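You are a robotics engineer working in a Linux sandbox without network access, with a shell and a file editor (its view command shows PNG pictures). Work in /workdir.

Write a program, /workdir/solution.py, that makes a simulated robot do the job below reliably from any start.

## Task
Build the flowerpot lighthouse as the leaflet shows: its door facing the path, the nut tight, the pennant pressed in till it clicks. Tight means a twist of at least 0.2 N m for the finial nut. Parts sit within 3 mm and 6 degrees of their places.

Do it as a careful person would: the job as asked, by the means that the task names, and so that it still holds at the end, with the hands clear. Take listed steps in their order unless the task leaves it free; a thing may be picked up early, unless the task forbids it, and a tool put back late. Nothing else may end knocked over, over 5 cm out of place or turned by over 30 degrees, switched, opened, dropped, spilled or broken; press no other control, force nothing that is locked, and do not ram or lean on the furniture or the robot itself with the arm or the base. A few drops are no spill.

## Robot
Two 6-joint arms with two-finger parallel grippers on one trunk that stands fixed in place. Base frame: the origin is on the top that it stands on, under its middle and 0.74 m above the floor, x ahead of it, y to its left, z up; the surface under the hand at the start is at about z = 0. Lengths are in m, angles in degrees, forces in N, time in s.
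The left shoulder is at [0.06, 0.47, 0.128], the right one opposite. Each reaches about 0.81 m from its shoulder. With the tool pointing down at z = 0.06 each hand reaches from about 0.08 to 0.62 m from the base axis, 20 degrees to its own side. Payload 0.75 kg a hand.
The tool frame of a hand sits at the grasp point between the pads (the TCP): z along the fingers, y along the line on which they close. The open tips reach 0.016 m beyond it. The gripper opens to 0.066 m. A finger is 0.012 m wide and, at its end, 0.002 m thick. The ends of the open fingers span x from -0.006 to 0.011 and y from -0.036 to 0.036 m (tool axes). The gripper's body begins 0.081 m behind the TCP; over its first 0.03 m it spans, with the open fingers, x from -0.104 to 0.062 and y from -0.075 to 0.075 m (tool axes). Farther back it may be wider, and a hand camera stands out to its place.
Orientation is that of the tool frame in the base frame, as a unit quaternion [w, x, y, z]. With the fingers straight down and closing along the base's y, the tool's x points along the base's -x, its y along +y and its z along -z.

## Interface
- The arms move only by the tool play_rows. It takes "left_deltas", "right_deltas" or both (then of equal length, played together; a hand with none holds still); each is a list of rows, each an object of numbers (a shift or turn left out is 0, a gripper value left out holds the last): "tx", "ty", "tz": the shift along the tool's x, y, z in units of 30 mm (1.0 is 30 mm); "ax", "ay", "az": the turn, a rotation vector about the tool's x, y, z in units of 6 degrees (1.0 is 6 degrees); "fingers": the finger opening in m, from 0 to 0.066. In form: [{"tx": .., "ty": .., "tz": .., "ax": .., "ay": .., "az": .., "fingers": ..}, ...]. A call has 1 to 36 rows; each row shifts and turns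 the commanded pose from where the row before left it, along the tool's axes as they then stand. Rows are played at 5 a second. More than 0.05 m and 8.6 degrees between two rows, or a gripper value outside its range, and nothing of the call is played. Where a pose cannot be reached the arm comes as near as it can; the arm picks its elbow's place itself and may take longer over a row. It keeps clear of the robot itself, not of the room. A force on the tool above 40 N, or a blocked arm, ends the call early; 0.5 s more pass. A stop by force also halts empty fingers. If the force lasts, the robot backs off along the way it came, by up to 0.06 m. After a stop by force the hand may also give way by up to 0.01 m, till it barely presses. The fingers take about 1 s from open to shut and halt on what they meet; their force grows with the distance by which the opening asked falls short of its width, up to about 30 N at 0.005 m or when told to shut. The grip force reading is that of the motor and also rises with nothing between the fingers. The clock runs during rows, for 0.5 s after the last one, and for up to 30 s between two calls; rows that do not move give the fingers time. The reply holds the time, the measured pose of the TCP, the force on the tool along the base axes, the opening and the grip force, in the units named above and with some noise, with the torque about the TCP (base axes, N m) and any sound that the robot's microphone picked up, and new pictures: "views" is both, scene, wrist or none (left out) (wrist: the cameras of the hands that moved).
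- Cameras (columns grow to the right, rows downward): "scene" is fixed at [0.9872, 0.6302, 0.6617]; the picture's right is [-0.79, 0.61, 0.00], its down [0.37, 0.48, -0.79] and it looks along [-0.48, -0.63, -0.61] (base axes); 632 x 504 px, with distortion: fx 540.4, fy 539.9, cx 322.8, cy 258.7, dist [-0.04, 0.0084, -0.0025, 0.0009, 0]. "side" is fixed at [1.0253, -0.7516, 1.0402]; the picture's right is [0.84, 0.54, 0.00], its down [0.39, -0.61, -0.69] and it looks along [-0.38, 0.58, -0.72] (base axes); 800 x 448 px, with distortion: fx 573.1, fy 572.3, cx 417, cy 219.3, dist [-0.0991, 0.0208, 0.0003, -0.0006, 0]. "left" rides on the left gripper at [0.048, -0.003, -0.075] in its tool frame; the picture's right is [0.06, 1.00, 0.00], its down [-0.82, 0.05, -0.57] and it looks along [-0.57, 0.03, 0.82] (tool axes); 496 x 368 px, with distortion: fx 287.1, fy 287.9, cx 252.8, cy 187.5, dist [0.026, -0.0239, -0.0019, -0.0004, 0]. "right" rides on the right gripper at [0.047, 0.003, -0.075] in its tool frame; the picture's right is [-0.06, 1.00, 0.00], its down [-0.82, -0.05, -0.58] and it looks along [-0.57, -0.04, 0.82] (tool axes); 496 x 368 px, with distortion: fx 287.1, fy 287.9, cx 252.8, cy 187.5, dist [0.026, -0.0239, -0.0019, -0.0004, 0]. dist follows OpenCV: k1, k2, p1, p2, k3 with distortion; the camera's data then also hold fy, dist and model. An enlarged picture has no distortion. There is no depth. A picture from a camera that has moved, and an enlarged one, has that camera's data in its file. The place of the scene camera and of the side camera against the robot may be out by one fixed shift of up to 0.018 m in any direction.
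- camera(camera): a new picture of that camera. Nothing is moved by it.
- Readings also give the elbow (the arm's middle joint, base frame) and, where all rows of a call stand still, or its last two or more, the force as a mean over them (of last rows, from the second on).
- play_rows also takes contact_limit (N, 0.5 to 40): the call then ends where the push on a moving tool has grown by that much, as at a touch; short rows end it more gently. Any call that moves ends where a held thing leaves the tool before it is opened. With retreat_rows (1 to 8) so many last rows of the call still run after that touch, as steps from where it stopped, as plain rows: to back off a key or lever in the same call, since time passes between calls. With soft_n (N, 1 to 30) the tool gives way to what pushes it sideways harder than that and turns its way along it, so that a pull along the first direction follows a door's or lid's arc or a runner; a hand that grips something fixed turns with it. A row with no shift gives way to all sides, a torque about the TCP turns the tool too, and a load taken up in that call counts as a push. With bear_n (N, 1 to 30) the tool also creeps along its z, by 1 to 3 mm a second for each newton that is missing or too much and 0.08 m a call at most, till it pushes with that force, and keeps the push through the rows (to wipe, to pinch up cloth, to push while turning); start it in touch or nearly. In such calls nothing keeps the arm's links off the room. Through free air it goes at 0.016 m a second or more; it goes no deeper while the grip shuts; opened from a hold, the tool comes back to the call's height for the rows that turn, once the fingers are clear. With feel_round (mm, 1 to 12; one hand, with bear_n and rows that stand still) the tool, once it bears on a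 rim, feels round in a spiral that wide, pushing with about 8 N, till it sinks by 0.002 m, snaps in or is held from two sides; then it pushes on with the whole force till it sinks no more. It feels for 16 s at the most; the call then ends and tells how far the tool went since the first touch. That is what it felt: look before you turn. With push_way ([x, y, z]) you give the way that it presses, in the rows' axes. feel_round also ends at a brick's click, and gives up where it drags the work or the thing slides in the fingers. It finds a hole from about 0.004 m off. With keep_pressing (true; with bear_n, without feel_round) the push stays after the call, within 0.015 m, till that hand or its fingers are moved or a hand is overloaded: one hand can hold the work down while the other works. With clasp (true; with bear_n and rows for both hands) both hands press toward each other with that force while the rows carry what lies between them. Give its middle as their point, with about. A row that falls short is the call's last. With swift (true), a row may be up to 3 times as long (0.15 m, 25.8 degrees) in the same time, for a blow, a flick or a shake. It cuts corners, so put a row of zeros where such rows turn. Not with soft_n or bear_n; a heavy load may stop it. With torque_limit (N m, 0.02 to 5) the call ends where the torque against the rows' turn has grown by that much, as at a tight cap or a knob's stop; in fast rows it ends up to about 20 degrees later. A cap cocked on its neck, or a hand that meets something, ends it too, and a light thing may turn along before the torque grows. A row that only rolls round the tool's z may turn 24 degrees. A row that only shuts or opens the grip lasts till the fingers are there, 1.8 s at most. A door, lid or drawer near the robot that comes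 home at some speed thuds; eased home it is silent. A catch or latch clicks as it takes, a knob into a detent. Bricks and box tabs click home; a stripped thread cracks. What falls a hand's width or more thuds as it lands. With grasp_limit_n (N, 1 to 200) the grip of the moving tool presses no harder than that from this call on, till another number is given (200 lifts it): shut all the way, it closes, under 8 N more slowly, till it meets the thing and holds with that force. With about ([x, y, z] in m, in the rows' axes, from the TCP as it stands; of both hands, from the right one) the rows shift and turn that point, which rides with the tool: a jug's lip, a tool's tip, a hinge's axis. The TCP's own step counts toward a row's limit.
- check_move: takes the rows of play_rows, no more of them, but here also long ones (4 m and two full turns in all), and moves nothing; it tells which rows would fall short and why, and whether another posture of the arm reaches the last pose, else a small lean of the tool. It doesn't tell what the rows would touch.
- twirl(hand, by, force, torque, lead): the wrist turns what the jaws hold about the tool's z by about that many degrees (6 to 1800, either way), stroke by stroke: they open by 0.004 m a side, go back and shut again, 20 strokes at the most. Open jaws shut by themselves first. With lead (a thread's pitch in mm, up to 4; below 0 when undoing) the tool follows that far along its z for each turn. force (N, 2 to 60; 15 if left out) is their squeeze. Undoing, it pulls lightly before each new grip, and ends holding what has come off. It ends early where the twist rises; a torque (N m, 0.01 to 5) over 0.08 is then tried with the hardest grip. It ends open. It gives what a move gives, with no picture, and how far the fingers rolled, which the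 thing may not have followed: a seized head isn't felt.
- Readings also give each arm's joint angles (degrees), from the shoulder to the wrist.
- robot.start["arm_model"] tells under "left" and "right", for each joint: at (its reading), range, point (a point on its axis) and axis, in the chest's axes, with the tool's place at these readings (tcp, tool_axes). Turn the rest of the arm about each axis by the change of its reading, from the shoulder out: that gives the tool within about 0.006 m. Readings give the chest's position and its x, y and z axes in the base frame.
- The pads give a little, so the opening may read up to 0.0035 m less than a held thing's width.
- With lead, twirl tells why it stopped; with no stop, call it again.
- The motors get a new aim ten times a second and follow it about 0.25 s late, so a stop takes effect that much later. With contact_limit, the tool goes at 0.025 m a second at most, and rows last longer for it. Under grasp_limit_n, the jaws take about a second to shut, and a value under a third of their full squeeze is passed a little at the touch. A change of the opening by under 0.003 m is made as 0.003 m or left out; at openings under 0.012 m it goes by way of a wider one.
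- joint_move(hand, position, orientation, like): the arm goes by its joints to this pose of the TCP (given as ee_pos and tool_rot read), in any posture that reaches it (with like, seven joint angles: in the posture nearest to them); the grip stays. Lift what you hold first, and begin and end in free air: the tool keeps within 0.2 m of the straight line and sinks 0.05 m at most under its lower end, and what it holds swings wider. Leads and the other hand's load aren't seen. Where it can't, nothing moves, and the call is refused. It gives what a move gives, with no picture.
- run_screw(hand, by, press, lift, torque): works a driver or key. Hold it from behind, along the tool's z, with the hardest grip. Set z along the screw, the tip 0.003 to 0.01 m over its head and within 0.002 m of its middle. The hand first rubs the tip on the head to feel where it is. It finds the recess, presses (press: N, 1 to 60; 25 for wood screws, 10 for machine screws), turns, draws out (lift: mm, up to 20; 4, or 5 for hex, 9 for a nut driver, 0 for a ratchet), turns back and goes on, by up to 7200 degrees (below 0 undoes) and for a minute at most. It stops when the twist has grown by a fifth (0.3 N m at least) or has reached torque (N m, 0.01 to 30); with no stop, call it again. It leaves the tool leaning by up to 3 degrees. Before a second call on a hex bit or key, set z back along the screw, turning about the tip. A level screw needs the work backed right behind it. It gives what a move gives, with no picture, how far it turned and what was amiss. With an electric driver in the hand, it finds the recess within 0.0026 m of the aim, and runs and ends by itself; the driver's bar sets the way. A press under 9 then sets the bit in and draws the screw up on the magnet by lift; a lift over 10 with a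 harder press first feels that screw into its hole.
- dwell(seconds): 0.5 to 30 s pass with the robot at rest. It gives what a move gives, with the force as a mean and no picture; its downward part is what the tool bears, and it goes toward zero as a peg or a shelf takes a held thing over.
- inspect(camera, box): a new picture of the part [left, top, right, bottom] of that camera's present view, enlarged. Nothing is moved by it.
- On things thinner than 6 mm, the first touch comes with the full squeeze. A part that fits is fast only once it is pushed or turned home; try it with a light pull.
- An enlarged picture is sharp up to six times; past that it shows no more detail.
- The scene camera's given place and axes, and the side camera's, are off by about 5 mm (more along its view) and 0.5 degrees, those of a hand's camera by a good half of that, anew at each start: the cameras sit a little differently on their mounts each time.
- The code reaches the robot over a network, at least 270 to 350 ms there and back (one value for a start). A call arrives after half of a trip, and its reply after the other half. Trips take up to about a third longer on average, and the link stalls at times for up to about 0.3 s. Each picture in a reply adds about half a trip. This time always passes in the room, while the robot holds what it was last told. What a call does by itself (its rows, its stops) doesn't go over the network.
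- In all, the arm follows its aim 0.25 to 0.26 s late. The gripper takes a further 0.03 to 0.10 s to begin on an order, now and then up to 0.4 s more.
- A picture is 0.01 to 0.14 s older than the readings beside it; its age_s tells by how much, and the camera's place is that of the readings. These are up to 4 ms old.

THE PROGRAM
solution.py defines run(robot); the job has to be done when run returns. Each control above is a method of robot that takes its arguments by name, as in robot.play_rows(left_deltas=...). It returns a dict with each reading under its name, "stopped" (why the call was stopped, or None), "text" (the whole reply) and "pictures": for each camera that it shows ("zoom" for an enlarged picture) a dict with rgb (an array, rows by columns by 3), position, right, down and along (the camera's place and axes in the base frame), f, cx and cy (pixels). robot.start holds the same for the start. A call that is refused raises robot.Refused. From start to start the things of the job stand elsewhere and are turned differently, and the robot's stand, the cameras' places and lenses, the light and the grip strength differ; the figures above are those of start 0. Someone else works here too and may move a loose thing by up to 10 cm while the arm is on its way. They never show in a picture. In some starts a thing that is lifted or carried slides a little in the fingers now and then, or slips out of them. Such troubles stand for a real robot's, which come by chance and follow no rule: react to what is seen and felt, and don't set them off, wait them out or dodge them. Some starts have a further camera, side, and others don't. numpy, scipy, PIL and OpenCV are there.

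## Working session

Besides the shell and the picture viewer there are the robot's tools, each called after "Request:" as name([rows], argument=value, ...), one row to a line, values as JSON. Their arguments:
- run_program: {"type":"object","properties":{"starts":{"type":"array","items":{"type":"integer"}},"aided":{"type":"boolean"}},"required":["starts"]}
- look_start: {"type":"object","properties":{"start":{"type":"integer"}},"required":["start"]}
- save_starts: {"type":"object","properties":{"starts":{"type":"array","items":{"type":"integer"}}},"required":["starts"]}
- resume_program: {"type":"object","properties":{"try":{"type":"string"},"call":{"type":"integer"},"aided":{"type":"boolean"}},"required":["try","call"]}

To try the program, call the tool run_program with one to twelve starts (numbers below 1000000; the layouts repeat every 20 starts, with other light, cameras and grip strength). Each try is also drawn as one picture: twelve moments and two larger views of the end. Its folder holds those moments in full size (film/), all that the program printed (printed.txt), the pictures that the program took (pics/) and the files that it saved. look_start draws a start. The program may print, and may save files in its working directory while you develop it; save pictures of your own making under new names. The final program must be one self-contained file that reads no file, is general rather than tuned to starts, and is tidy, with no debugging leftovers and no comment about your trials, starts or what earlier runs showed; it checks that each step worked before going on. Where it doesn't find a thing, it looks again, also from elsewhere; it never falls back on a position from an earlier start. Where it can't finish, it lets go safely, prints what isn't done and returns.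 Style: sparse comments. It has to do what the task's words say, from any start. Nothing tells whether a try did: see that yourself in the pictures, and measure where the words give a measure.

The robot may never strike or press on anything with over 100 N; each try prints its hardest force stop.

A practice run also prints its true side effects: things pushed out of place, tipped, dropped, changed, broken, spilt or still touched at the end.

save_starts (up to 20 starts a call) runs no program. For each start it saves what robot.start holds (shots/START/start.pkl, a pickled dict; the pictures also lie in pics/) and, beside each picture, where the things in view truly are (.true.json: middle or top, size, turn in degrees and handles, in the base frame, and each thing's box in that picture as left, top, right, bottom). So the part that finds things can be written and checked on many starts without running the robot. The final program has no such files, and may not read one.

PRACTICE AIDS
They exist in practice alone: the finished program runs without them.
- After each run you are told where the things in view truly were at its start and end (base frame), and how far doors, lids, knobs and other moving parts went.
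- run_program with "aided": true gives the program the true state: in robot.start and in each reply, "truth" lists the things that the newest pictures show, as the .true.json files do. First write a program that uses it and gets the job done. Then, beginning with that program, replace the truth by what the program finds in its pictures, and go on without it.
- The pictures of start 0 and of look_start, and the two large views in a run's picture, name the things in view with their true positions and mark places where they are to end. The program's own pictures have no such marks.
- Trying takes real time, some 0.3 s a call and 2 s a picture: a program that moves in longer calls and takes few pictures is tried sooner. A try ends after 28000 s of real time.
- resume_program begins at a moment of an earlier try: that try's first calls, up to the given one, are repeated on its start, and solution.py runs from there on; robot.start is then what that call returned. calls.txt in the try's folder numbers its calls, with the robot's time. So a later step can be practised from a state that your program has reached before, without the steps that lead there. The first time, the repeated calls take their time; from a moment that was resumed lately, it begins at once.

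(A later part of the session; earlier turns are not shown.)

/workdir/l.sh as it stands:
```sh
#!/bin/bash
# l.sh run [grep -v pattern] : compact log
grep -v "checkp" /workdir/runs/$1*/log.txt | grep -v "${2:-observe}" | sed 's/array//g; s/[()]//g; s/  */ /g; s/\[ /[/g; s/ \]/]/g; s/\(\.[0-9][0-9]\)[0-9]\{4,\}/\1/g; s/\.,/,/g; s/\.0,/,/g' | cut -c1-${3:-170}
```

```bash
cd /workdir; for s in 0 3 5 9 11 12 13 14 16 19; do echo == $s; ./l.sh 036_start$s"" "XXXX" 200 | grep -a "wind" | tail -4 | cut -c1-200; ./l.sh 036_start$s "observe\|search\|learn\|at grasp" 150 | awk '/DONE nut/{p=1} p{print}' | head -22 | grep -v "find base"; done
```

```text
== 0
[808 1663s] wind [0. -0. -0.8] [24.9 24.9 24.9 24.9 24.1] -0.1 [-1.5 -2.9 0.5] [6. -2. 0.] [[452, -50, 236.], 5, 0] [[452, -50, 116.], 30, 0]
[832 1709s] wind [0. 0. -1.] [24.9 24.9 23.2 23.8 24.9] -2.1 [-0.3 -3.2 0.5] [-7. 1. 18.] [[451, -50, 236.], -48, 0] [[451, -50, 116.], 28, 0]
[855 1756s] wind [0. 0. -1.1] [24.4 24.1 24.4 22.6 10.7] -7.5 [5.1 -2.5 0.4] [-6. 7. -1.] [[448, -60, 236.], -59, 1] [[448, -61, 117.], 21, 1]
[878 1802s] wind [0. -0. -0.9] [23.5 24.9 23.8 23.5 20.9] -4.9 [1.9 -3. -0.6] [-8. -9. 9.] [[446, -70, 236.], -69, 0] [[446, -70, 116.], 15, 0]
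[883 1821s] DONE nut [0. -0. -0.9] 0.0 0.0
[887 1821s] PLAN pennant left 0.8 lean 90 0 17.0 273 280 [445.3 -74.2 237.7]
[896 1844s] shut 11.6 13.0 [0.5 0. 1.7] 30.0
[901 1854s] seen [-2.1 3.4 26.4] 1.16 [-0.8 -0.5 -0.7]
[910 1869s] seen [-0.1 -0.4 6.4] 0.45 [-0.3 0. -0.3]
[914 1876s] seen [-0.1 -0.8 -3.5] 0.98 [0.1 1. 1.8]
[915 1881s] push 3 [-0.2 0.4 -6.2 0.9 0.1 -0.1] [-0.3 -0.4 0.2] 
[916 1883s] push 5 [-0. 0.1 -6.9 0.5 0.4 -0.2] [0.7 0. 4.3] 
[917 1885s] push 7 [-0. 0.1 -7. 0.5 0.5 -0.2] [-0.9 0.2 6.9] 
[918 1886s] push 9 [0.1 0.3 -7.1 0.4 0.6 -0.1] [0.9 -0.6 9.] 
[919 1888s] push 11 [-0.2 0.5 -7.1 0.5 0.4 -0.3] [0.7 -0.3 10.3] 
[920 1890s] push 13 [0.1 0.6 -7.2 0.3 0.5 -0.2] [0.8 0.1 12.] 
[921 1893s] seat [0.2 -0. 0.7] [-0.4 -0.7 -0.1]
[927 1900s] left at [-0.1 -0.2 0.2] 0.27
[942 1930s] push 3 [-0.2 0.1 -0.1 -0.2 0.1 0.] [0.9 -0.8 5.7] 
[943 1932s] push 5 [-0.6 0.4 -0.3 0.1 0.1 -0.1] [0.7 0.6 9.8] 
[944 1934s] push 7 [-0.4 -0.1 -0.2 -0.1 -0.1 -0.2] [0.6 -0.3 10.4] 
[945 1936s] push 9 [-1. -0. -0.6 0.1 0.1 -0.4] [0.9 0.1 12.4] 
[946 1937s] push 11 [-0.4 -0.1 -0.4 -0.2 -0.1 -0.2] [0.9 -1.5 13.2] 
[947 1939s] !! ['heard: snap'] None
[947 1939s] push 13 [-0.5 0.3 -1. -0.2 0.2 -0.] [0. -0.5 15.7] snap
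[949 1945s] DONE pennant [-0.4 -0. 0.4] 0.69 0.72
== 3
[876 1840s] wind [0. -0. 0.2] [24.2 23.5 23.5 23.5 23.5] -0.1 [0.4 -0.5 -1.5] [2. 2. 5.] [[382, -67, 236.], 21, 0] [[382, -67, 116.], 97, 0]
[901 1886s] wind [-0. 0. -0.2] [25. 25. 25. 25. 25.] -0.1 [-0.4 -0.6 0.2] [14. -5. 8.] [[382, -67, 236.], -87, 0] [[382, -67, 116.], 97, 0]
[925 1932s] wind [-0. -0. -0.4] [24.3 23.8 25. 23.4 25.] -0.1 [-1. -1.3 -2.8] [4. -4. 16.] [[382, -67, 236.], -146, 0] [[382, -67, 116.], 97, 0]
[949 1978s] wind [0. 0. -0.5] [24. 25.1 23.5 25. 24.3] -0.1 [0.2 0.9 0.7] [-6. 9. 18.] [[382, -67, 236.], -152, 0] [[382, -67, 116.], 97, 0]
[954 1996s] DONE nut [0. 0. -0.5] 0.0 0.0
[958 1996s] PLAN pennant left 1.8 lean 90 0 17.0 283 210 [385.9 -67.4 237.2]
[968 2020s] shut 11.7 13.0 [-1. 0.2 -0.4] 24.9
[973 2030s] seen [-0.9 2.3 16.4] 3.11 [-0.4 -0.2 0.2]
[984 2047s] seen [0.1 -0.3 5.1] 0.28 [1.1 -1.5 -0.1]
[988 2053s] seen [0. 0.1 -10.5] 0.42 [0. -0.8 0.8]
[989 2058s] push 3 [-0.1 0.3 -0.2 -0. -0. 0.3] [0.6 -0.3 3.7] 
[990 2060s] push 5 [-0.3 0.4 -0.3 0. -0.1 0.2] [1. -1.2 4.7] 
[991 2061s] push 7 [-0.3 0.2 -0.4 -0.2 -0.2 0.1] [0. -0.6 7.1] 
[992 2063s] push 9 [-0.3 0.4 -0.5 -0.1 -0.2 0.1] [-0.3 0.6 10.] 
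[993 2066s] seat [0.2 0.4 0.3] [0.2 0.5 0.8]
[999 2072s] left at [0.1 0.4 0.6] 0.25
[1009 2101s] STROKE pennant right 30 0 80 71.5
[1010 2103s] shut 12.0 13.0 [1.1 0.8 2.2] 14.0
[1032 2150s] push 3 [0.1 -0.1 0. -0.2 -0.3 -0.1] [0.3 -1.3 4.8] 
[1033 2152s] push 5 [0. 0.1 -0.1 -0.2 -0.3 -0.1] [0.9 -1.6 8.1] 
[1034 2154s] push 7 [-0.2 0.6 0.1 -0.1 -0.3 -0.] [1.2 -2.2 9.1] 
[1035 2156s] push 9 [-0.4 0.5 -0. 0.1 -0.3 -0.2] [0.9 -2.7 11.] 
[1036 2158s] push 11 [-0.5 0.7 -0.1 -0. -0.2 0.] [0.6 -1. 12.8] 
[1037 2159s] !! ['heard: snap'] None
[1037 2159s] push 13 [-0.3 0.1 -0.8 0.1 -0.3 -0.2] [3.8 -5.4 15.3] snap
[1039 2165s] DONE pennant [0.5 -0. 1.3] 0.60 -1.62
== 5
[894 1808s] wind [0. 0. -0.2] [24.1 23.4 23.4 23.4 23.4] 0.0 [-2.8 3.3 0.2] [-5. -5. 4.] [[452, 14, 236.], -166, 0] [[452, 14, 116.], -170, 0]
[916 1853s] wind [0. -0. -0.6] [24.8 24.8 24.8 24.8 24.8] -0.0 [-2.8 2.4 1.3] [1. 2. 2.] [[452, 13, 236.], 86, 0] [[452, 14, 116.], -170, 0]
[940 1910s] wind [0. 0. -0.8] [24.5 23.4 24.8 23.8 24.5] -0.1 [-0.4 -2.1 0.5] [-5. -2. 10.] [[452, 16, 236.], 35, 1] [[452, 15, 116.], -171, 1]
[963 1963s] wind [0. -0. -0.9] [23.8 24.8 24.1 23. 20.5] -0.2 [-2.4 -1.6 0.5] [1. 4. 7.] [[450, 25, 238.], 29, 3] [[451, 19, 118.], -171, 3]
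[968 1987s] DONE nut [0. -0. -0.9] 0.0 0.0
[970 1987s] ALARM base 0.34 0.86 160
[1053 2152s] TROUBLE the base is nowhere to be seen ['persist', 'mount']
== 9
[722 1397s] wind [0. -0. -0.1] [24.9 24.9 24.9 24.9 24.9] -0.1 [-3. -3. 0.5] [10. -2. 3.] [[407, -46, 236.], -136, 0] [[407, -46, 116.], 175, 0]
[744 1438s] wind [0. 0. -0.4] [23.2 23.2 23.2 23.2 23.2] -0.6 [-1.3 -3. 1.] [24. -7. 7.] [[407, -47, 236.], 109, 0] [[407, -47, 116.], 175, 0]
[767 1478s] wind [0. -0. -0.5] [25. 24.6 23.3 23.6 24.8] -0.3 [-0.8 -1. 0.5] [-26. 6. 6.] [[407, -47, 236.], 49, 0] [[407, -47, 116.], 175, 0]
[792 1522s] wind [0. -0. -0.5] [24.3 24.2 24.9 23.3 24.9] -5.1 [-0.9 -1.2 0.1] [3. -4. 18.] [[406, -47, 236.], 38, 0] [[406, -47, 116.], 169, 0]
[797 1540s] DONE nut [0. -0. -0.5] 0.0 0.0
[801 1540s] PLAN pennant left 2.3 lean 90 0 17.0 270 140 [405. -43.9 237.4]
[810 1564s] shut 11.6 13.0 [3.3 -2.3 2.3] 32.9
[816 1576s] seen [-0.4 1.9 21.6] 0.97 [0.3 -1.3 -0.4]
[823 1586s] seen [-0.8 -0.5 3.3] 0.48 [-0.6 0.3 -0.8]
[827 1591s] seen [-0.3 0.2 -9.7] 0.46 [-0.2 1.1 0.2]
[828 1596s] push 3 [0. 0.4 -0.4 0. 0. 0.3] [0.5 0. 3.] 
[829 1598s] push 5 [-0.3 0.7 -0.5 -0.1 -0.1 0.3] [-0.8 -0.5 4.2] 
[830 1599s] push 7 [-0.5 0.6 -0.8 -0.1 -0. 0.4] [2.7 -3.3 7.3] 
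[831 1601s] push 9 [-0.8 0.3 -0.8 -0. -0.2 0.1] [1.1 0.3 8.6] 
[832 1603s] push 11 [-0.8 0.3 -0.9 -0.1 -0.1 0.3] [0.6 0.3 11.3] 
[833 1606s] seat [0.3 -0.4 0.7] [0.2 0.1 2.6]
[839 1612s] left at [0.3 -0.4 0.5] 0.16
[849 1639s] STROKE pennant right 47 0 110 110.0
[850 1641s] shut 11.79 13.0 [-0.1 0.3 0.4] 13.4
[866 1681s] STROKE pennant left 90 0 30 25.1
[867 1683s] shut 12.0 13.0 [-0.8 1.9 -0.3] 12.8
[889 1722s] push 3 [-0.2 -0.1 -0. -0.4 0.1 -0.] [0.1 -0.5 4.7] 
[890 1724s] push 5 [-0.4 0.2 -0.2 -0.4 0. 0.] [0.3 -1.7 8.] 
[891 1726s] push 7 [-0.4 0.2 -0.1 -0.2 -0.1 -0.1] [-0.1 -1. 9.7] 
[892 1728s] push 9 [-0.5 0.3 -0.2 -0.2 -0.2 -0.1] [0.4 -0.1 11.6] 
[893 1730s] !! ['heard: snap'] None
== 11
[856 1860s] wind [0. 0. 0.5] [23.4 23.2 23.2 23.2 23.2] 0.8 [-2.8 -3.3 0.5] [11. -2. 3.] [[404, -105, 236.], 112, 0] [[404, -105, 116.], 75, 0]
[879 1913s] wind [0. -0. 0.] [25. 25. 25. 25. 23.2] 0.6 [1.2 -0.2 -0.3] [-8. -3. 0.] [[404, -104, 236.], 18, 0] [[404, -104, 116.], 75, 0]
[901 1966s] wind [0. -0. -0.1] [25. 24.8 23.2 24.3 22.9] -5.1 [1.2 -2.6 -0.7] [1. -5. 14.] [[405, -109, 236.], -34, 0] [[406, -109, 116.], 69, 0]
[922 2013s] wind [0. 0. 0.] [24.8 23.8 24.6 22.8] -9.5 [3.4 -0.1 0.1] [1. -10. 6.] [[404, -115, 237.], -48, 2] [[407, -117, 117.], 58, 2]
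[927 2037s] DONE nut [0. 0. 0.] 0.0 0.0
[929 2037s] ALARM base 0.17 0.82 187
[1002 2182s] TROUBLE the base is nowhere to be seen ['persist', 'mount']
== 12
[793 1531s] wind [0. 0. -0.6] [24.9 24.9 24.9 24.6 23.1] 0.2 [-0.2 -2.7 0.] [-5. 0. 10.] [[446, -31, 236.], 146, 0] [[446, -31, 116.], 175, 0]
[815 1573s] wind [0. 0. -0.8] [24.9 23.1 23.5 23.5 20.9] -6.3 [-0.1 -7.4 0.5] [1. -9. 15.] [[445, -41, 236.], 106, 0] [[445, -41, 116.], 168, 0]
[838 1617s] wind [0. 0. -0.8] [24.9 24.4 24. 25.1 23.3] 0.3 [-0.8 -1.8 -0.6] [-7. -4. 12.] [[445, -41, 236.], 102, 0] [[445, -41, 116.], 168, 0]
[857 1656s] wind [0. 0. -0.8] [24.9 23.8 23.1 20.9] -8.7 [2.9 -1.8 0.1] [3. -8. 17.] [[443, -55, 237.], 89, 1] [[445, -55, 117.], 159, 1]
[862 1674s] DONE nut [0. 0. -0.8] 0.0 0.0
[864 1674s] ALARM tree 0.26 0.9 174
[866 1674s] find tree 0.84 [519.4 -61.7 41.5] 0 was [518.4 -61.1 44.5] [[519, -65, 43.], 177, 0]
[868 1674s] PLAN pennant left 2.8 lean 75 0 17.0 296 190 [444.2 -51.4 238.9]
[877 1702s] shut 11.2 13.0 [-2.3 0.1 1.7] 32.8
[883 1715s] seen [8. 1.7 24.] 0.09 [-0.7 3.3 -0.8]
[889 1725s] seen [-0.4 -0.6 4.2] 0.75 [-0.1 -0.1 0.2]
[893 1733s] seen [-0.4 -0.2 -10.3] 0.37 [-0.3 2. 0.7]
[894 1740s] push 3 [0.1 0.2 -0.2 -0.1 0. 0.1] [-0.3 0.8 2.7] 
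[895 1741s] push 5 [0.1 0.1 -0.3 -0.2 -0. 0.1] [-0.4 0.8 5.] 
[896 1743s] push 7 [0.1 0.2 -0.4 -0.1 -0.1 0.1] [-0.4 1.5 6.6] 
[897 1745s] push 9 [0. 0.1 -0.5 -0.1 -0.1 0.1] [-0.1 -1.3 9.4] 
[898 1747s] push 11 [0.2 -0. -0.4 -0.1 -0.2 -0.] [1.6 -2.5 12.2] 
[899 1750s] seat [-0.3 -0.3 0.9] [-0.1 0.2 0.5]
[905 1756s] left at [0.1 0.6 0.5] 0.99
[915 1786s] STROKE pennant right 56 0 110 102.2
[916 1788s] shut 11.9 13.0 [2. 3.3 2.6] 14.2
[940 1842s] push 3 [0. 0.1 -0.1 0.2 0.2 0.1] [-0.3 0.7 5.6] 
[941 1844s] push 5 [-0.1 0.4 -0.2 0. 0.1 0.2] [1.5 -0.2 7.4] 
[942 1846s] push 7 [0. 0.2 -0.2 0.3 0.1 0.1] [-0.9 1.2 8.7] 
[943 1848s] push 9 [0.1 0.2 -0.3 0.1 0.2 0.2] [-0.7 0. 11.] 
[944 1849s] push 11 [0.2 -0.1 -0.4 0.1 0.1 0.1] [-0.2 0.8 13.1] 
== 13
[766 1586s] wind [0. 0. -0.3] [23.3 23.3 23.3 23.3 23.3] -0.7 [-1.6 -3.3 -1.1] [6. 5. 2.] [[414, -33, 236.], 151, 0] [[414, -33, 116.], 177, 0]
[791 1636s] wind [0. 0. -0.6] [24.8 24.8 24.8 24.8 23.3] -1.4 [-0.1 -3.6 -1.6] [-8. 11. 1.] [[415, -35, 236.], 59, 0] [[415, -35, 116.], 175, 0]
[814 1683s] wind [-0. 0. -0.7] [25.2 23.3 23.3 24.4 22.2] -3.3 [2.1 -2.5 -0.5] [-6. -2. 17.] [[414, -38, 236.], 10, 0] [[414, -38, 116.], 172, 0]
[834 1726s] wind [-0. -0. -0.7] [24.8 23.3 24.4 21.5] -9.4 [2.2 -2.4 -1.7] [2. -8. 10.] [[412, -52, 236.], -2, 0] [[412, -52, 116.], 163, 0]
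[839 1746s] DONE nut [-0. -0. -0.7] 0.0 0.0
[843 1746s] PLAN pennant left 1.9 lean 52 0 17.0 310 170 [408.3 -61.5 237.4]
[853 1774s] shut 11.5 13.0 [-1.6 0.2 1.1] 32.5
[859 1789s] seen [-0. -1.6 24.2] 0.32 [-0.6 2.6 -1.8]
[864 1798s] seen [-0.5 -0.1 4.] 0.21 [-0.7 1.5 -1.9]
[868 1806s] seen [1.1 -0.6 -3.8] 0.45 [-1.7 0.6 0.]
[869 1813s] push 3 [-0.1 -0.5 -0.9 -0.1 0.3 -0.] [1.2 1.1 0.2] 
[870 1815s] push 5 [-0.3 -0.7 -5.1 0. 0.6 0.] [0.8 0.7 -0.3] 
[871 1817s] push 7 [-0. -0.5 -5.9 0.2 0.5 0.] [-0.5 1.6 4.1] 
[872 1819s] push 9 [-0. -0.6 -5.9 0.4 0.4 -0.1] [-0.1 0.6 5.3] 
[873 1821s] push 11 [0. -0.7 -6. 0.3 0.4 -0.2] [0.6 0.2 8.] 
[874 1823s] push 13 [0.1 -0.9 -6. 0.3 0.4 -0.1] [-0.6 2. 9.1] 
[875 1826s] seat [0.8 -0.4 2.4] [-1.4 2.6 -2.5]
[881 1833s] left at [0.6 -0.2 0.5] 0.52
[890 1865s] STROKE pennant right 47 0 110 110.0
[891 1867s] shut 11.79 13.0 [-1. -0.6 1.] 12.4
[906 1911s] STROKE pennant left 90 0 30 29.8
[907 1913s] shut 11.79 13.0 [-0.3 -0.1 -0.2] 12.9
[927 1955s] push 3 [-0. 0.1 -0.1 -0.1 0.3 0.1] [-0.4 0.8 6.4] 
[928 1957s] push 5 [-0. 0.2 -0. -0.1 0.1 0.1] [0.4 0.2 6.8] 
[929 1959s] push 7 [-0.3 0.4 -0.1 0.1 0.3 0.2] [1.4 -1.4 9.8] 
[930 1961s] push 9 [-0.3 0.3 -0.1 -0.2 0.1 0.2] [1.6 -1.9 10.7] 
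== 14
[807 1638s] wind [0. -0. 0.5] [24.9 24.9 24.9 24.9 24.9] 1.1 [-2.8 -2.5 -1.] [16. 2. 4.] [[425, -39, 236.], -49, 0] [[425, -39, 116.], 93, 0]
[830 1688s] wind [0. -0. 0.1] [24. 23.3 23.3 23.3 23.3] -0.5 [-2.5 -2.2 -0.7] [12. -5. 9.] [[424, -39, 236.], -165, 0] [[424, -39, 116.], 93, 0]
[852 1734s] wind [0. 0. -0.4] [24.9 23.2 23.4 24.9 24.1] -1.0 [0.7 0.4 0.7] [-8. 15. 18.] [[423, -38, 236.], 156, 0] [[423, -38, 116.], 91, 0]
[874 1785s] wind [-0. 0. -0.5] [24.6 24.6 23.6 24.9 23.2] -1.4 [-0.8 -0.6 1.1] [-10. 8. 9.] [[423, -39, 236.], 150, 0] [[423, -39, 116.], 90, 0]
[879 1806s] DONE nut [-0. 0. -0.5] 0.0 0.0
[883 1806s] PLAN pennant left 1.4 lean 90 0 17.0 270 220 [427.2 -42. 237.3]
[894 1833s] shut 11.6 13.0 [0.9 0.4 0.1] 32.7
[899 1843s] seen [-2. -0.8 19.1] 0.26 [0. 1. 0.3]
[907 1855s] seen [-0.4 -0. 3.9] 0.87 [-0.5 -1.6 -1.2]
[911 1862s] seen [-0.4 -1. -2.5] 0.27 [-0.6 0.3 1.6]
[912 1868s] push 3 [-0.8 -0. -0.6 -0.1 -0. 0.2] [-0.2 -0.2 5.7] 
[913 1870s] push 5 [-1.4 0.4 -7.8 0.9 0.2 0.] [0.1 -0.9 4.1] 
[914 1872s] push 7 [-1.4 0.4 -7.9 0.9 0.3 0.2] [2.8 -4.7 7.2] 
[915 1874s] push 9 [-1.5 0.3 -8. 1. 0. -0.] [2.1 -3.9 6.7] 
[916 1876s] push 11 [-1.5 0.3 -8.1 1. 0.1 -0.2] [0.1 -0.9 9.7] 
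[917 1878s] push 13 [-1.6 0.3 -8.2 0.7 0.2 0.1] [0.3 -1.8 11.7] 
[918 1880s] seat [0.8 -0.1 0.5] [0.3 -0.8 1.]
[924 1887s] left at [0.5 -0.2 0.5] 0.54
[934 1917s] STROKE pennant right 40 0 60 52.9
[935 1919s] shut 12.0 13.0 [-0.3 0.1 1.4] 12.9
[955 1966s] push 3 [-0.3 0.2 -0.3 -0.1 0.2 -0.] [-0.1 -0.1 6.2] 
[956 1968s] push 5 [-0.4 -0. -0.4 -0.3 0. -0.1] [-0.9 1.2 7.6] 
[957 1970s] push 7 [-0.3 -0.3 -0.4 -0.1 -0.2 -0.1] [-0.4 0.5 9.3] 
[958 1972s] push 9 [-1. -0. -0.8 -0.3 0.3 -0.1] [0. 0. 11.1] 
[959 1973s] !! ['heard: snap'] None
[959 1973s] push 11 [-0.6 0.1 -1.7 -0. 0. -0.] [1.7 -4.1 12.] snap
== 16
[880 1769s] wind [0. 0. -0.] [23.4 23.4 23.4 23.4 23.4] -0.1 [-1.3 1.6 -1.4] [-3. 7. 3.] [[434, 3, 236.], -88, 0] [[434, 3, 116.], -170, 0]
[902 1810s] wind [-0. 0. -0.4] [24.8 24.8 24.8 23. 23.] -0.2 [-0.9 -0.8 -0.2] [0. 3. 14.] [[434, 3, 236.], -177, 0] [[434, 3, 116.], -170, 0]
[924 1851s] wind [0. 0. -0.4] [24.8 23.4 24.8 23.4 23.8] -1.2 [-2.7 -0.7 -0.4] [1. -9. 5.] [[433, 7, 236.], 160, 1] [[433, 5, 116.], -171, 1]
[947 1896s] wind [0. 0. -0.5] [23.4 24.8 23.8 23.4 21.2] -12.7 [-4.8 2.8 -0.8] [8. 9. 4.] [[431, 15, 236.], 143, 0] [[431, 15, 116.], 176, 0]
[952 1916s] DONE nut [0. 0. -0.5] 0.0 0.0
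[956 1916s] PLAN pennant left 2.1 lean 90 0 17.0 273 130 [425.1 15.1 237.6]
[965 1938s] shut 11.5 13.0 [3.6 -1. 4.7] 33.1
[970 1948s] seen [4.7 -7.4 20.4] 2.19 [0.3 -1.2 0.6]
[975 1955s] seen [-1.1 -0.2 3.1] 0.19 [-0.1 0.1 -1.1]
[984 1968s] seen [1. 0.7 3.1] 0.60 [-1.1 0.1 -0.7]
[990 1977s] seen [-0.1 -0.2 3.8] 0.72 [-0.1 -0.2 0.]
[994 1983s] seen [-0. -0.1 -9.1] 0.45 [0.8 -0.2 1.]
[995 1988s] push 3 [-0.5 0.4 -1.3 0. 0. 0.] [2.8 -2.5 1.3] 
[996 1990s] push 5 [-0.5 0.5 -1.7 0. 0. 0.] [3. -2.3 3.7] 
[997 1992s] push 7 [-0.3 0.5 -1.7 0. 0. 0.] [0.9 -0.9 6.] 
[998 1994s] push 9 [-0.4 0.2 -1.8 -0.1 -0.1 0.] [0.4 -0.3 7.5] 
[999 1996s] push 11 [-0.5 0.2 -2. -0.1 -0.1 -0.] [-0.6 0. 10.9] 
[1000 1998s] seat [0.1 -0.7 0.4] [0. 0.4 1.4]
[1006 2005s] left at [0. -0.1 0.8] 0.48
[1015 2033s] STROKE pennant right 56 0 100 100.0
[1016 2035s] shut 11.9 13.0 [0.2 1.7 0.5] 12.9
[1034 2080s] STROKE pennant left 66 0 50 40.4
[1035 2082s] shut 14.39 13.0 [-1.8 0.3 0.3] 15.8
[1056 2128s] push 3 [0. -0. -0.1 0.2 -0. -0.1] [-0.3 -1. 5.8] 
[1057 2130s] push 5 [-0. -0.1 -0.1 0.3 -0.2 0.] [0.7 -0.2 7.2] 
[1058 2132s] push 7 [-0.2 -0.6 -0.4 0.1 -0.1 0.] [0.2 1.6 10.8] 
== 19
[815 1657s] wind [0. 0. -0.3] [23.3 23.3 23.3 23.3 23.3] -0.4 [0.3 -2.2 -0.1] [0. 2. 6.] [[505, -42, 236.], 109, 0] [[505, -42, 116.], -177, 0]
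[838 1707s] wind [-0. 0. -0.6] [23.3 23.3 23.3 23.3 23.3] 0.1 [-3.1 -3.6 0.3] [23. -2. 4.] [[505, -42, 236.], 19, 0] [[505, -42, 116.], -177, 0]
[860 1752s] wind [0. 0. -0.8] [24.4 23.3 23.3 23.3 24.4] -2.2 [-0.6 0.2 1.5] [-14. 11. 16.] [[504, -39, 236.], -60, 0] [[504, -39, 116.], -179, 0]
[885 1800s] wind [-0. 0. -0.8] [23.3 25.2 23.3 25.2 23.3] -4.0 [0. 1.3 0.5] [-6. 13. 12.] [[503, -40, 236.], -71, 0] [[503, -40, 116.], 177, 0]
[890 1818s] DONE nut [-0. 0. -0.8] 0.0 0.0
[894 1818s] PLAN pennant left 2.0 lean 90 0 17.0 280 120 [503.3 -45.1 237.3]
[903 1842s] shut 11.5 13.0 [-3. 2.6 0.2] 33.2
[908 1851s] seen [2.3 -1.9 22.2] 0.98 [-0.6 0. -0.1]
[913 1858s] seen [-0.5 -0.1 4.6] 0.99 [1.3 -0.5 -1.2]
[917 1863s] seen [-0.2 0. -10.7] 0.21 [-0.1 0. 0.8]
[918 1869s] push 3 [0. -0.4 -0. 0.1 0.1 -0.2] [-1. 1.1 3.6] 
[919 1871s] push 5 [-0. -0.3 -0.1 0.1 0.1 -0.3] [-0.6 -0.1 4.7] 
[920 1872s] push 7 [-0.2 -0.2 -0. 0. 0. -0.4] [0.4 0.6 8.8] 
[921 1874s] push 9 [0. -0.2 -0. -0.1 0.1 -0.3] [-0.5 -0.5 7.7] 
[922 1876s] push 11 [0. 0.1 -0.2 -0.3 0.1 -0.2] [0.7 -1.1 10.1] 
[923 1879s] seat [-0.2 0.5 0.3] [-0.2 -0.5 1.5]
[929 1885s] left at [-0.1 0.7 0.6] 0.48
[937 1911s] STROKE pennant right 60 0 100 100.0
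[938 1913s] shut 11.79 13.0 [-1.3 0. -0.4] 12.9
[954 1949s] STROKE pennant right 52 0 70 65.5
[955 1951s] shut 11.79 13.0 [0.7 1.6 2.1] 12.3
[987 2016s] push 3 [0. 0. 0. -0.3 -0. 0.1] [1.1 -1.4 6.5] 
[988 2018s] push 5 [-0.1 0.2 -0.1 0. -0.3 0.] [-0.3 0.7 8.2] 
[989 2020s] push 7 [-0.2 0.3 0. -0.2 -0.2 -0.1] [1.6 -0.7 9.9] 
[990 2021s] push 9 [-0.2 0.3 -0. -0.1 -0.2 0.1] [1.4 -1. 12.] 
[991 2023s] push 11 [-0.8 0.9 -0.5 0.1 -0.1 -0.] [1.2 -1.4 13.9] 
```

```bash
cd /workdir; ls runs/036_start0 | head -40; cat runs/036_start0/printed.txt
```

```text
calls.txt
ck_0056_surveyed.pkl
ck_0123_tree.pkl
ck_0156_hut.pkl
ck_0234_large.pkl
ck_0268_spacer.pkl
ck_0305_medium.pkl
ck_0341_spacer.pkl
ck_0397_small.pkl
ck_0436_saucer.pkl
ck_0473_bead.pkl
ck_0520_tube.pkl
ck_0560_roof.pkl
ck_0883_nut.pkl
ck_0927_flag.pkl
ck_0949_pennant.pkl
dbg
film
film.png
joints.txt
log.txt
pics
printed.txt
review.txt
solution.py
cpu 419.411691585
```

```bash
cd /workdir; for s in 0 3 5 9 11 12 13 14 16 19; do echo == $s; ./l.sh 036_start$s "XXXX" 170 | awk '/DONE nut/{p=1} !(p&&/base|learn/){print}' | grep -a "ALARM\|observe[37]\|TROUBLE\|!!\| find \|  *base \[\|via" | grep -v snap | head -14; ./l.sh 036_start$s "XXXX" 170 | grep -a "PLAN" | awk '{printf "%s(%s,%s) ", $4,substr($5,1,1),$6}'; echo; done
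```

```text
== 0
[20 0s] search base [0.61, 0.59, 0.59, 0.48, 0.29, 0.27, 0.26, 0.17]
[20 0s] search base [0.65, 0.65, 0.65, 0.33, 0.27, 0.27, 0.21, 0.21]
[20 0s] search base [0.63, 0.63, 0.53, 0.5, 0.26, 0.24, 0.2, 0.18]
[82 190s] base [4.4 -4. 0.1 -0. -0. -0.3]
[359 713s] observe7 right {'small': 0.53, 'base': 0.82} moved [0. 0.3 -0.3 0.2 0.2 -0.1]
[370 732s] observe7 right {'small': 0.51, 'base': 0.8} moved [0.1 0.1 -0.3 0. -0.1 0.]
[374 740s] observe7 right {'small': 0.5, 'base': 0.81} moved [0.3 -0.3 -0.2 -0. 0. -0.]
[385 761s] observe7 right {'small': 0.52, 'base': 0.8} moved [-0.1 0.2 0.3 0. -0.1 0.]
[389 769s] observe7 right {'small': 0.52, 'base': 0.77} moved [0.8 0.1 0.2 0. -0.3 0.]
base(r,1.4) tree(l,1.0) hut(l,0.4) large(r,2.6) spacer(r,0.5) medium(r,0.9) spacer(r,0.5) small(r,0.8) saucer(l,0.8) bead(l,0.7) tube(l,0.4) roof(l,0.3) nut(l,0.3) pennant(l,0.8) 
== 3
[23 0s] search base [0.65, 0.64, 0.48, 0.34, 0.29, 0.29, 0.25, 0.21]
[23 0s] search base [0.71, 0.69, 0.68, 0.68, 0.22, 0.21, 0.2, 0.19]
[23 0s] search base [0.7, 0.7, 0.57, 0.4, 0.22, 0.22, 0.19, 0.18]
[87 185s] base [0. 2. 0. 0. -0. -0.6]
[201 462s] base [2.7 0. 0.1 0. 0. -0.2]
base(r,0.3) tree(l,0.2) hut(l,2.0) hut(l,8.0) base(r,0.4) hut(l,0.8) large(r,1.5) spacer(r,0.5) medium(r,0.6) spacer(r,0.9) small(r,0.6) saucer(l,0.7) bead(l,0.7) tube(l,0.4) roof(l,0.5) nut(l,0.5) pennant(l,1.8) 
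== 5
[23 0s] search base [0.78, 0.78, 0.77, 0.77, 0.28, 0.26, 0.26, 0.23]
[23 0s] search base [0.83, 0.82, 0.82, 0.82, 0.26, 0.26, 0.25, 0.22]
[23 0s] search base [0.82, 0.82, 0.81, 0.81, 0.25, 0.23, 0.22, 0.19]
[83 185s] base [0.4 -0.1 0.1 -0. 0. -0.4]
[121 259s] ALARM pennant 0.27 0.56 214
[123 259s] find pennant 0.82 [444.6 135.1 8.8] 112 was [450.9 139.9 9.4] [[446, 137, 10.], -17, 113]
[372 707s] ALARM base 0.64 0.29 47
[374 707s] search base [0.5, 0.5, 0.5, 0.5]
[374 707s] find base 0.53 [449.7 12.3 116.] 0 was [449.6 12.3 115.8] [[451, 15, 116.], -170, 0]
[376 707s] search base [0.49, 0.49, 0.49, 0.34, 0.22, 0.2, 0.19, 0.19]
[376 707s] find base 0.51 [449.8 12.3 115.8] 0 was [449.6 12.3 115.8] [[451, 15, 116.], -170, 0]
[399 725s] search base [0.51, 0.51, 0.51, 0.51, 0.24, 0.24, 0.23, 0.2]
[399 725s] find base 0.53 [449.6 12.3 115.7] 0 was [449.6 12.3 115.8] [[451, 15, 116.], -170, 0]
[401 745s] search base [0.52, 0.44, 0.28, 0.24, 0.24, 0.23, 0.21, 0.17]
base(r,0.9) tree(l,0.3) hut(l,0.3) large(r,1.7) spacer(r,0.7) medium(r,0.8) spacer(r,0.5) small(r,0.6) saucer(l,0.6) saucer(l,0.6) bead(l,0.5) tube(l,0.5) roof(l,0.2) nut(l,0.2) 
== 9
[22 0s] search base [0.7, 0.7, 0.69, 0.55, 0.28, 0.25, 0.24, 0.24]
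[22 0s] search base [0.73, 0.73, 0.43, 0.37, 0.28, 0.28, 0.27, 0.25]
[22 0s] search base [0.74, 0.74, 0.74, 0.38, 0.24, 0.24, 0.22, 0.22]
[81 172s] base [0.5 -0.7 0.1 -0. 0. 0.1]
[454 792s] ALARM hut 0.71 0.4 40
[456 792s] find hut 0.79 [338. -29.3 42.7] 0 was [337.9 -29.8 42.7] [[339, -33, 44.], 176, 0]
base(r,0.3) tree(l,0.5) hut(l,0.3) large(r,1.6) spacer(r,0.4) medium(r,0.7) spacer(r,0.3) small(r,0.6) saucer(l,0.8) bead(l,0.6) tube(l,0.9) roof(l,0.4) nut(l,0.6) pennant(l,2.3) 
== 11
[17 0s] search base [0.62, 0.62, 0.61, 0.37, 0.28, 0.25, 0.22, 0.2]
[17 0s] search base [0.81, 0.8, 0.8, 0.29, 0.29, 0.28, 0.25, 0.22]
[17 0s] search base [0.73, 0.73, 0.73, 0.72, 0.27, 0.26, 0.23, 0.23]
[81 202s] base [5.7 1.7 0. 0. 0. -0.2]
[81 202s] via [0.4 -0.1 0.] 0 0.19 right 0.23
[178 402s] ALARM hut 0.78 0.37 88
[180 402s] find hut 0.78 [423.9 -37. 44.9] 0 was [422.5 -35.2 43.1] [[428, -35, 44.], -101, 0]
[922 2013s] observe3 right {'base': 0.69} moved [-0.1 -0.8 0.4 0. -0.1 0.2]
base(r,0.2) tree(l,0.2) tree(r,0.2) hut(l,0.8) large(r,1.8) hut(l,0.5) spacer(r,0.4) medium(r,0.6) spacer(r,0.3) small(r,0.6) saucer(l,1.0) bead(l,0.8) tube(l,0.5) roof(l,0.6) nut(l,0.3) 
== 12
[20 0s] search base [0.76, 0.75, 0.75, 0.74, 0.24, 0.23, 0.21, 0.2]
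[20 0s] search base [0.69, 0.68, 0.57, 0.39, 0.27, 0.21, 0.21, 0.18]
[20 0s] search base [0.75, 0.74, 0.6, 0.47, 0.21, 0.2, 0.2, 0.19]
[60 112s] ALARM tube 0.73 0.38 533
[62 112s] find tube 0.76 [698.9 209.1 23.9] 0 was [699. 209. 23.9] [[698, 205, 25.], -178, 0]
[83 184s] base [0.6 1.7 0. 0. 0. -0.2]
[118 247s] ALARM nut 0.69 0.4 106
[120 247s] find nut 0.69 [490. 195.4 20.9] 0 was [490. 195.2 21.] [[489, 192, 22.], 166, 0]
[122 247s] ALARM tube 0.72 0.38 512
[124 247s] find tube 0.76 [699.1 209.1 23.8] 0 was [698.9 209.1 23.9] [[698, 205, 25.], -178, 0]
[168 329s] ALARM nut 0.76 0.39 138
[170 329s] find nut 0.74 [490. 195.4 20.9] 0 was [490. 195.4 20.9] [[489, 192, 22.], 166, 0]
[416 743s] ALARM tube 0.7 0.12 54
[418 743s] find tube 0.76 [698.9 209.1 23.9] 0 was [699.1 209.1 23.8] [[698, 205, 25.], -178, 0]
base(r,0.3) tree(l,0.3) hut(l,2.7) large(r,1.6) spacer(r,0.5) medium(r,0.8) spacer(r,0.4) small(r,0.7) saucer(l,0.8) bead(l,0.6) tube(l,0.4) roof(l,0.6) nut(l,0.6) pennant(l,2.8) 
== 13
[22 0s] search base [0.8, 0.79, 0.78, 0.78, 0.26, 0.25, 0.23, 0.23]
[22 0s] search base [0.67, 0.67, 0.65, 0.65, 0.28, 0.27, 0.27, 0.26]
[22 0s] search base [0.74, 0.74, 0.74, 0.73, 0.26, 0.26, 0.24, 0.21]
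[84 177s] base [-0.3 2.7 0.1 0. 0. -0.7]
base(r,0.2) tree(l,0.3) hut(l,0.3) large(r,1.9) spacer(r,0.4) medium(r,0.7) spacer(r,0.3) small(r,0.6) saucer(l,0.7) bead(l,0.6) tube(l,0.5) roof(l,0.5) nut(l,0.6) pennant(l,1.9) 
== 14
[21 0s] search base [0.79, 0.79, 0.79, 0.79, 0.3, 0.25, 0.24, 0.2]
[21 0s] search base [0.59, 0.56, 0.53, 0.52, 0.26, 0.25, 0.24, 0.21]
[21 0s] search base [0.7, 0.7, 0.7, 0.31, 0.27, 0.25, 0.25, 0.23]
[59 113s] ALARM tube 0.79 0.31 193
[61 113s] find tube 0.79 [601.3 312.6 23.6] 0 was [601.4 312.6 23.9] [[598, 314, 25.], 60, 0]
[63 113s] ALARM tube 0.82 0.31 532
[65 113s] find tube 0.8 [601.3 312.6 23.6] 0 was [601.3 312.6 23.6] [[598, 314, 25.], 60, 0]
[100 191s] ALARM tube 0.77 0.27 195
[102 191s] find tube 0.8 [601.3 312.6 23.6] 0 was [601.3 312.6 23.6] [[598, 314, 25.], 60, 0]
[104 191s] ALARM tube 0.79 0.3 520
[106 191s] find tube 0.79 [601.3 312.6 23.6] 0 was [601.3 312.6 23.6] [[598, 314, 25.], 60, 0]
[127 253s] base [0.6 -3.5 0.1 -0. 0. 0.1]
[383 708s] ALARM tube 0.78 0.34 137
[385 708s] find tube 0.8 [601.3 312.6 23.6] 0 was [601.3 312.6 23.6] [[598, 314, 25.], 60, 0]
tree(l,0.4) base(r,0.4) hut(l,0.3) large(r,1.8) spacer(r,0.4) medium(r,0.7) spacer(r,0.3) small(r,0.6) saucer(l,0.8) bead(l,0.7) tube(l,0.5) tube(r,0.4) roof(l,0.4) nut(l,0.6) pennant(l,1.4) 
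== 16
[18 0s] search base [0.64, 0.64, 0.64, 0.64, 0.3, 0.3, 0.28, 0.24]
[18 0s] search base [0.73, 0.73, 0.72, 0.72, 0.31, 0.27, 0.27, 0.27]
[18 0s] search base [0.71, 0.71, 0.7, 0.58, 0.3, 0.3, 0.24, 0.23]
[79 190s] base [0.5 2.2 0. 0. 0. -1.3]
[424 826s] observe7 right {'small': 0.54, 'base': 0.79} moved [-0.3 0.3 -1.2 -0.2 0.1 -0.]
[436 846s] ALARM nut 0.82 0.37 245
[438 846s] find nut 0.65 [540.4 207.5 20.8] 1 was [540.2 207.6 21.] [[547, 207, 22.], -156, 0]
base(r,0.3) tree(l,0.3) hut(l,0.4) large(r,2.1) spacer(r,0.5) medium(r,0.8) spacer(r,0.4) small(r,0.7) saucer(l,0.9) bead(l,0.5) tube(l,0.5) tube(l,0.4) roof(l,0.4) nut(l,0.6) pennant(l,2.1) 
== 19
[21 0s] search base [0.7, 0.7, 0.51, 0.51, 0.22, 0.22, 0.2, 0.18]
[21 0s] search base [0.62, 0.6, 0.53, 0.48, 0.3, 0.28, 0.28, 0.19]
[21 0s] search base [0.67, 0.66, 0.46, 0.36, 0.26, 0.26, 0.23, 0.21]
[81 165s] base [3.1 -2.2 0. -0. 0. 1.3]
base(r,0.3) tree(l,0.5) hut(l,6.9) large(r,1.6) spacer(r,0.6) medium(r,0.8) spacer(r,0.5) small(r,0.8) saucer(l,1.1) bead(l,1.5) tube(l,0.9) roof(l,1.8) nut(l,0.5) pennant(l,2.0) 
```

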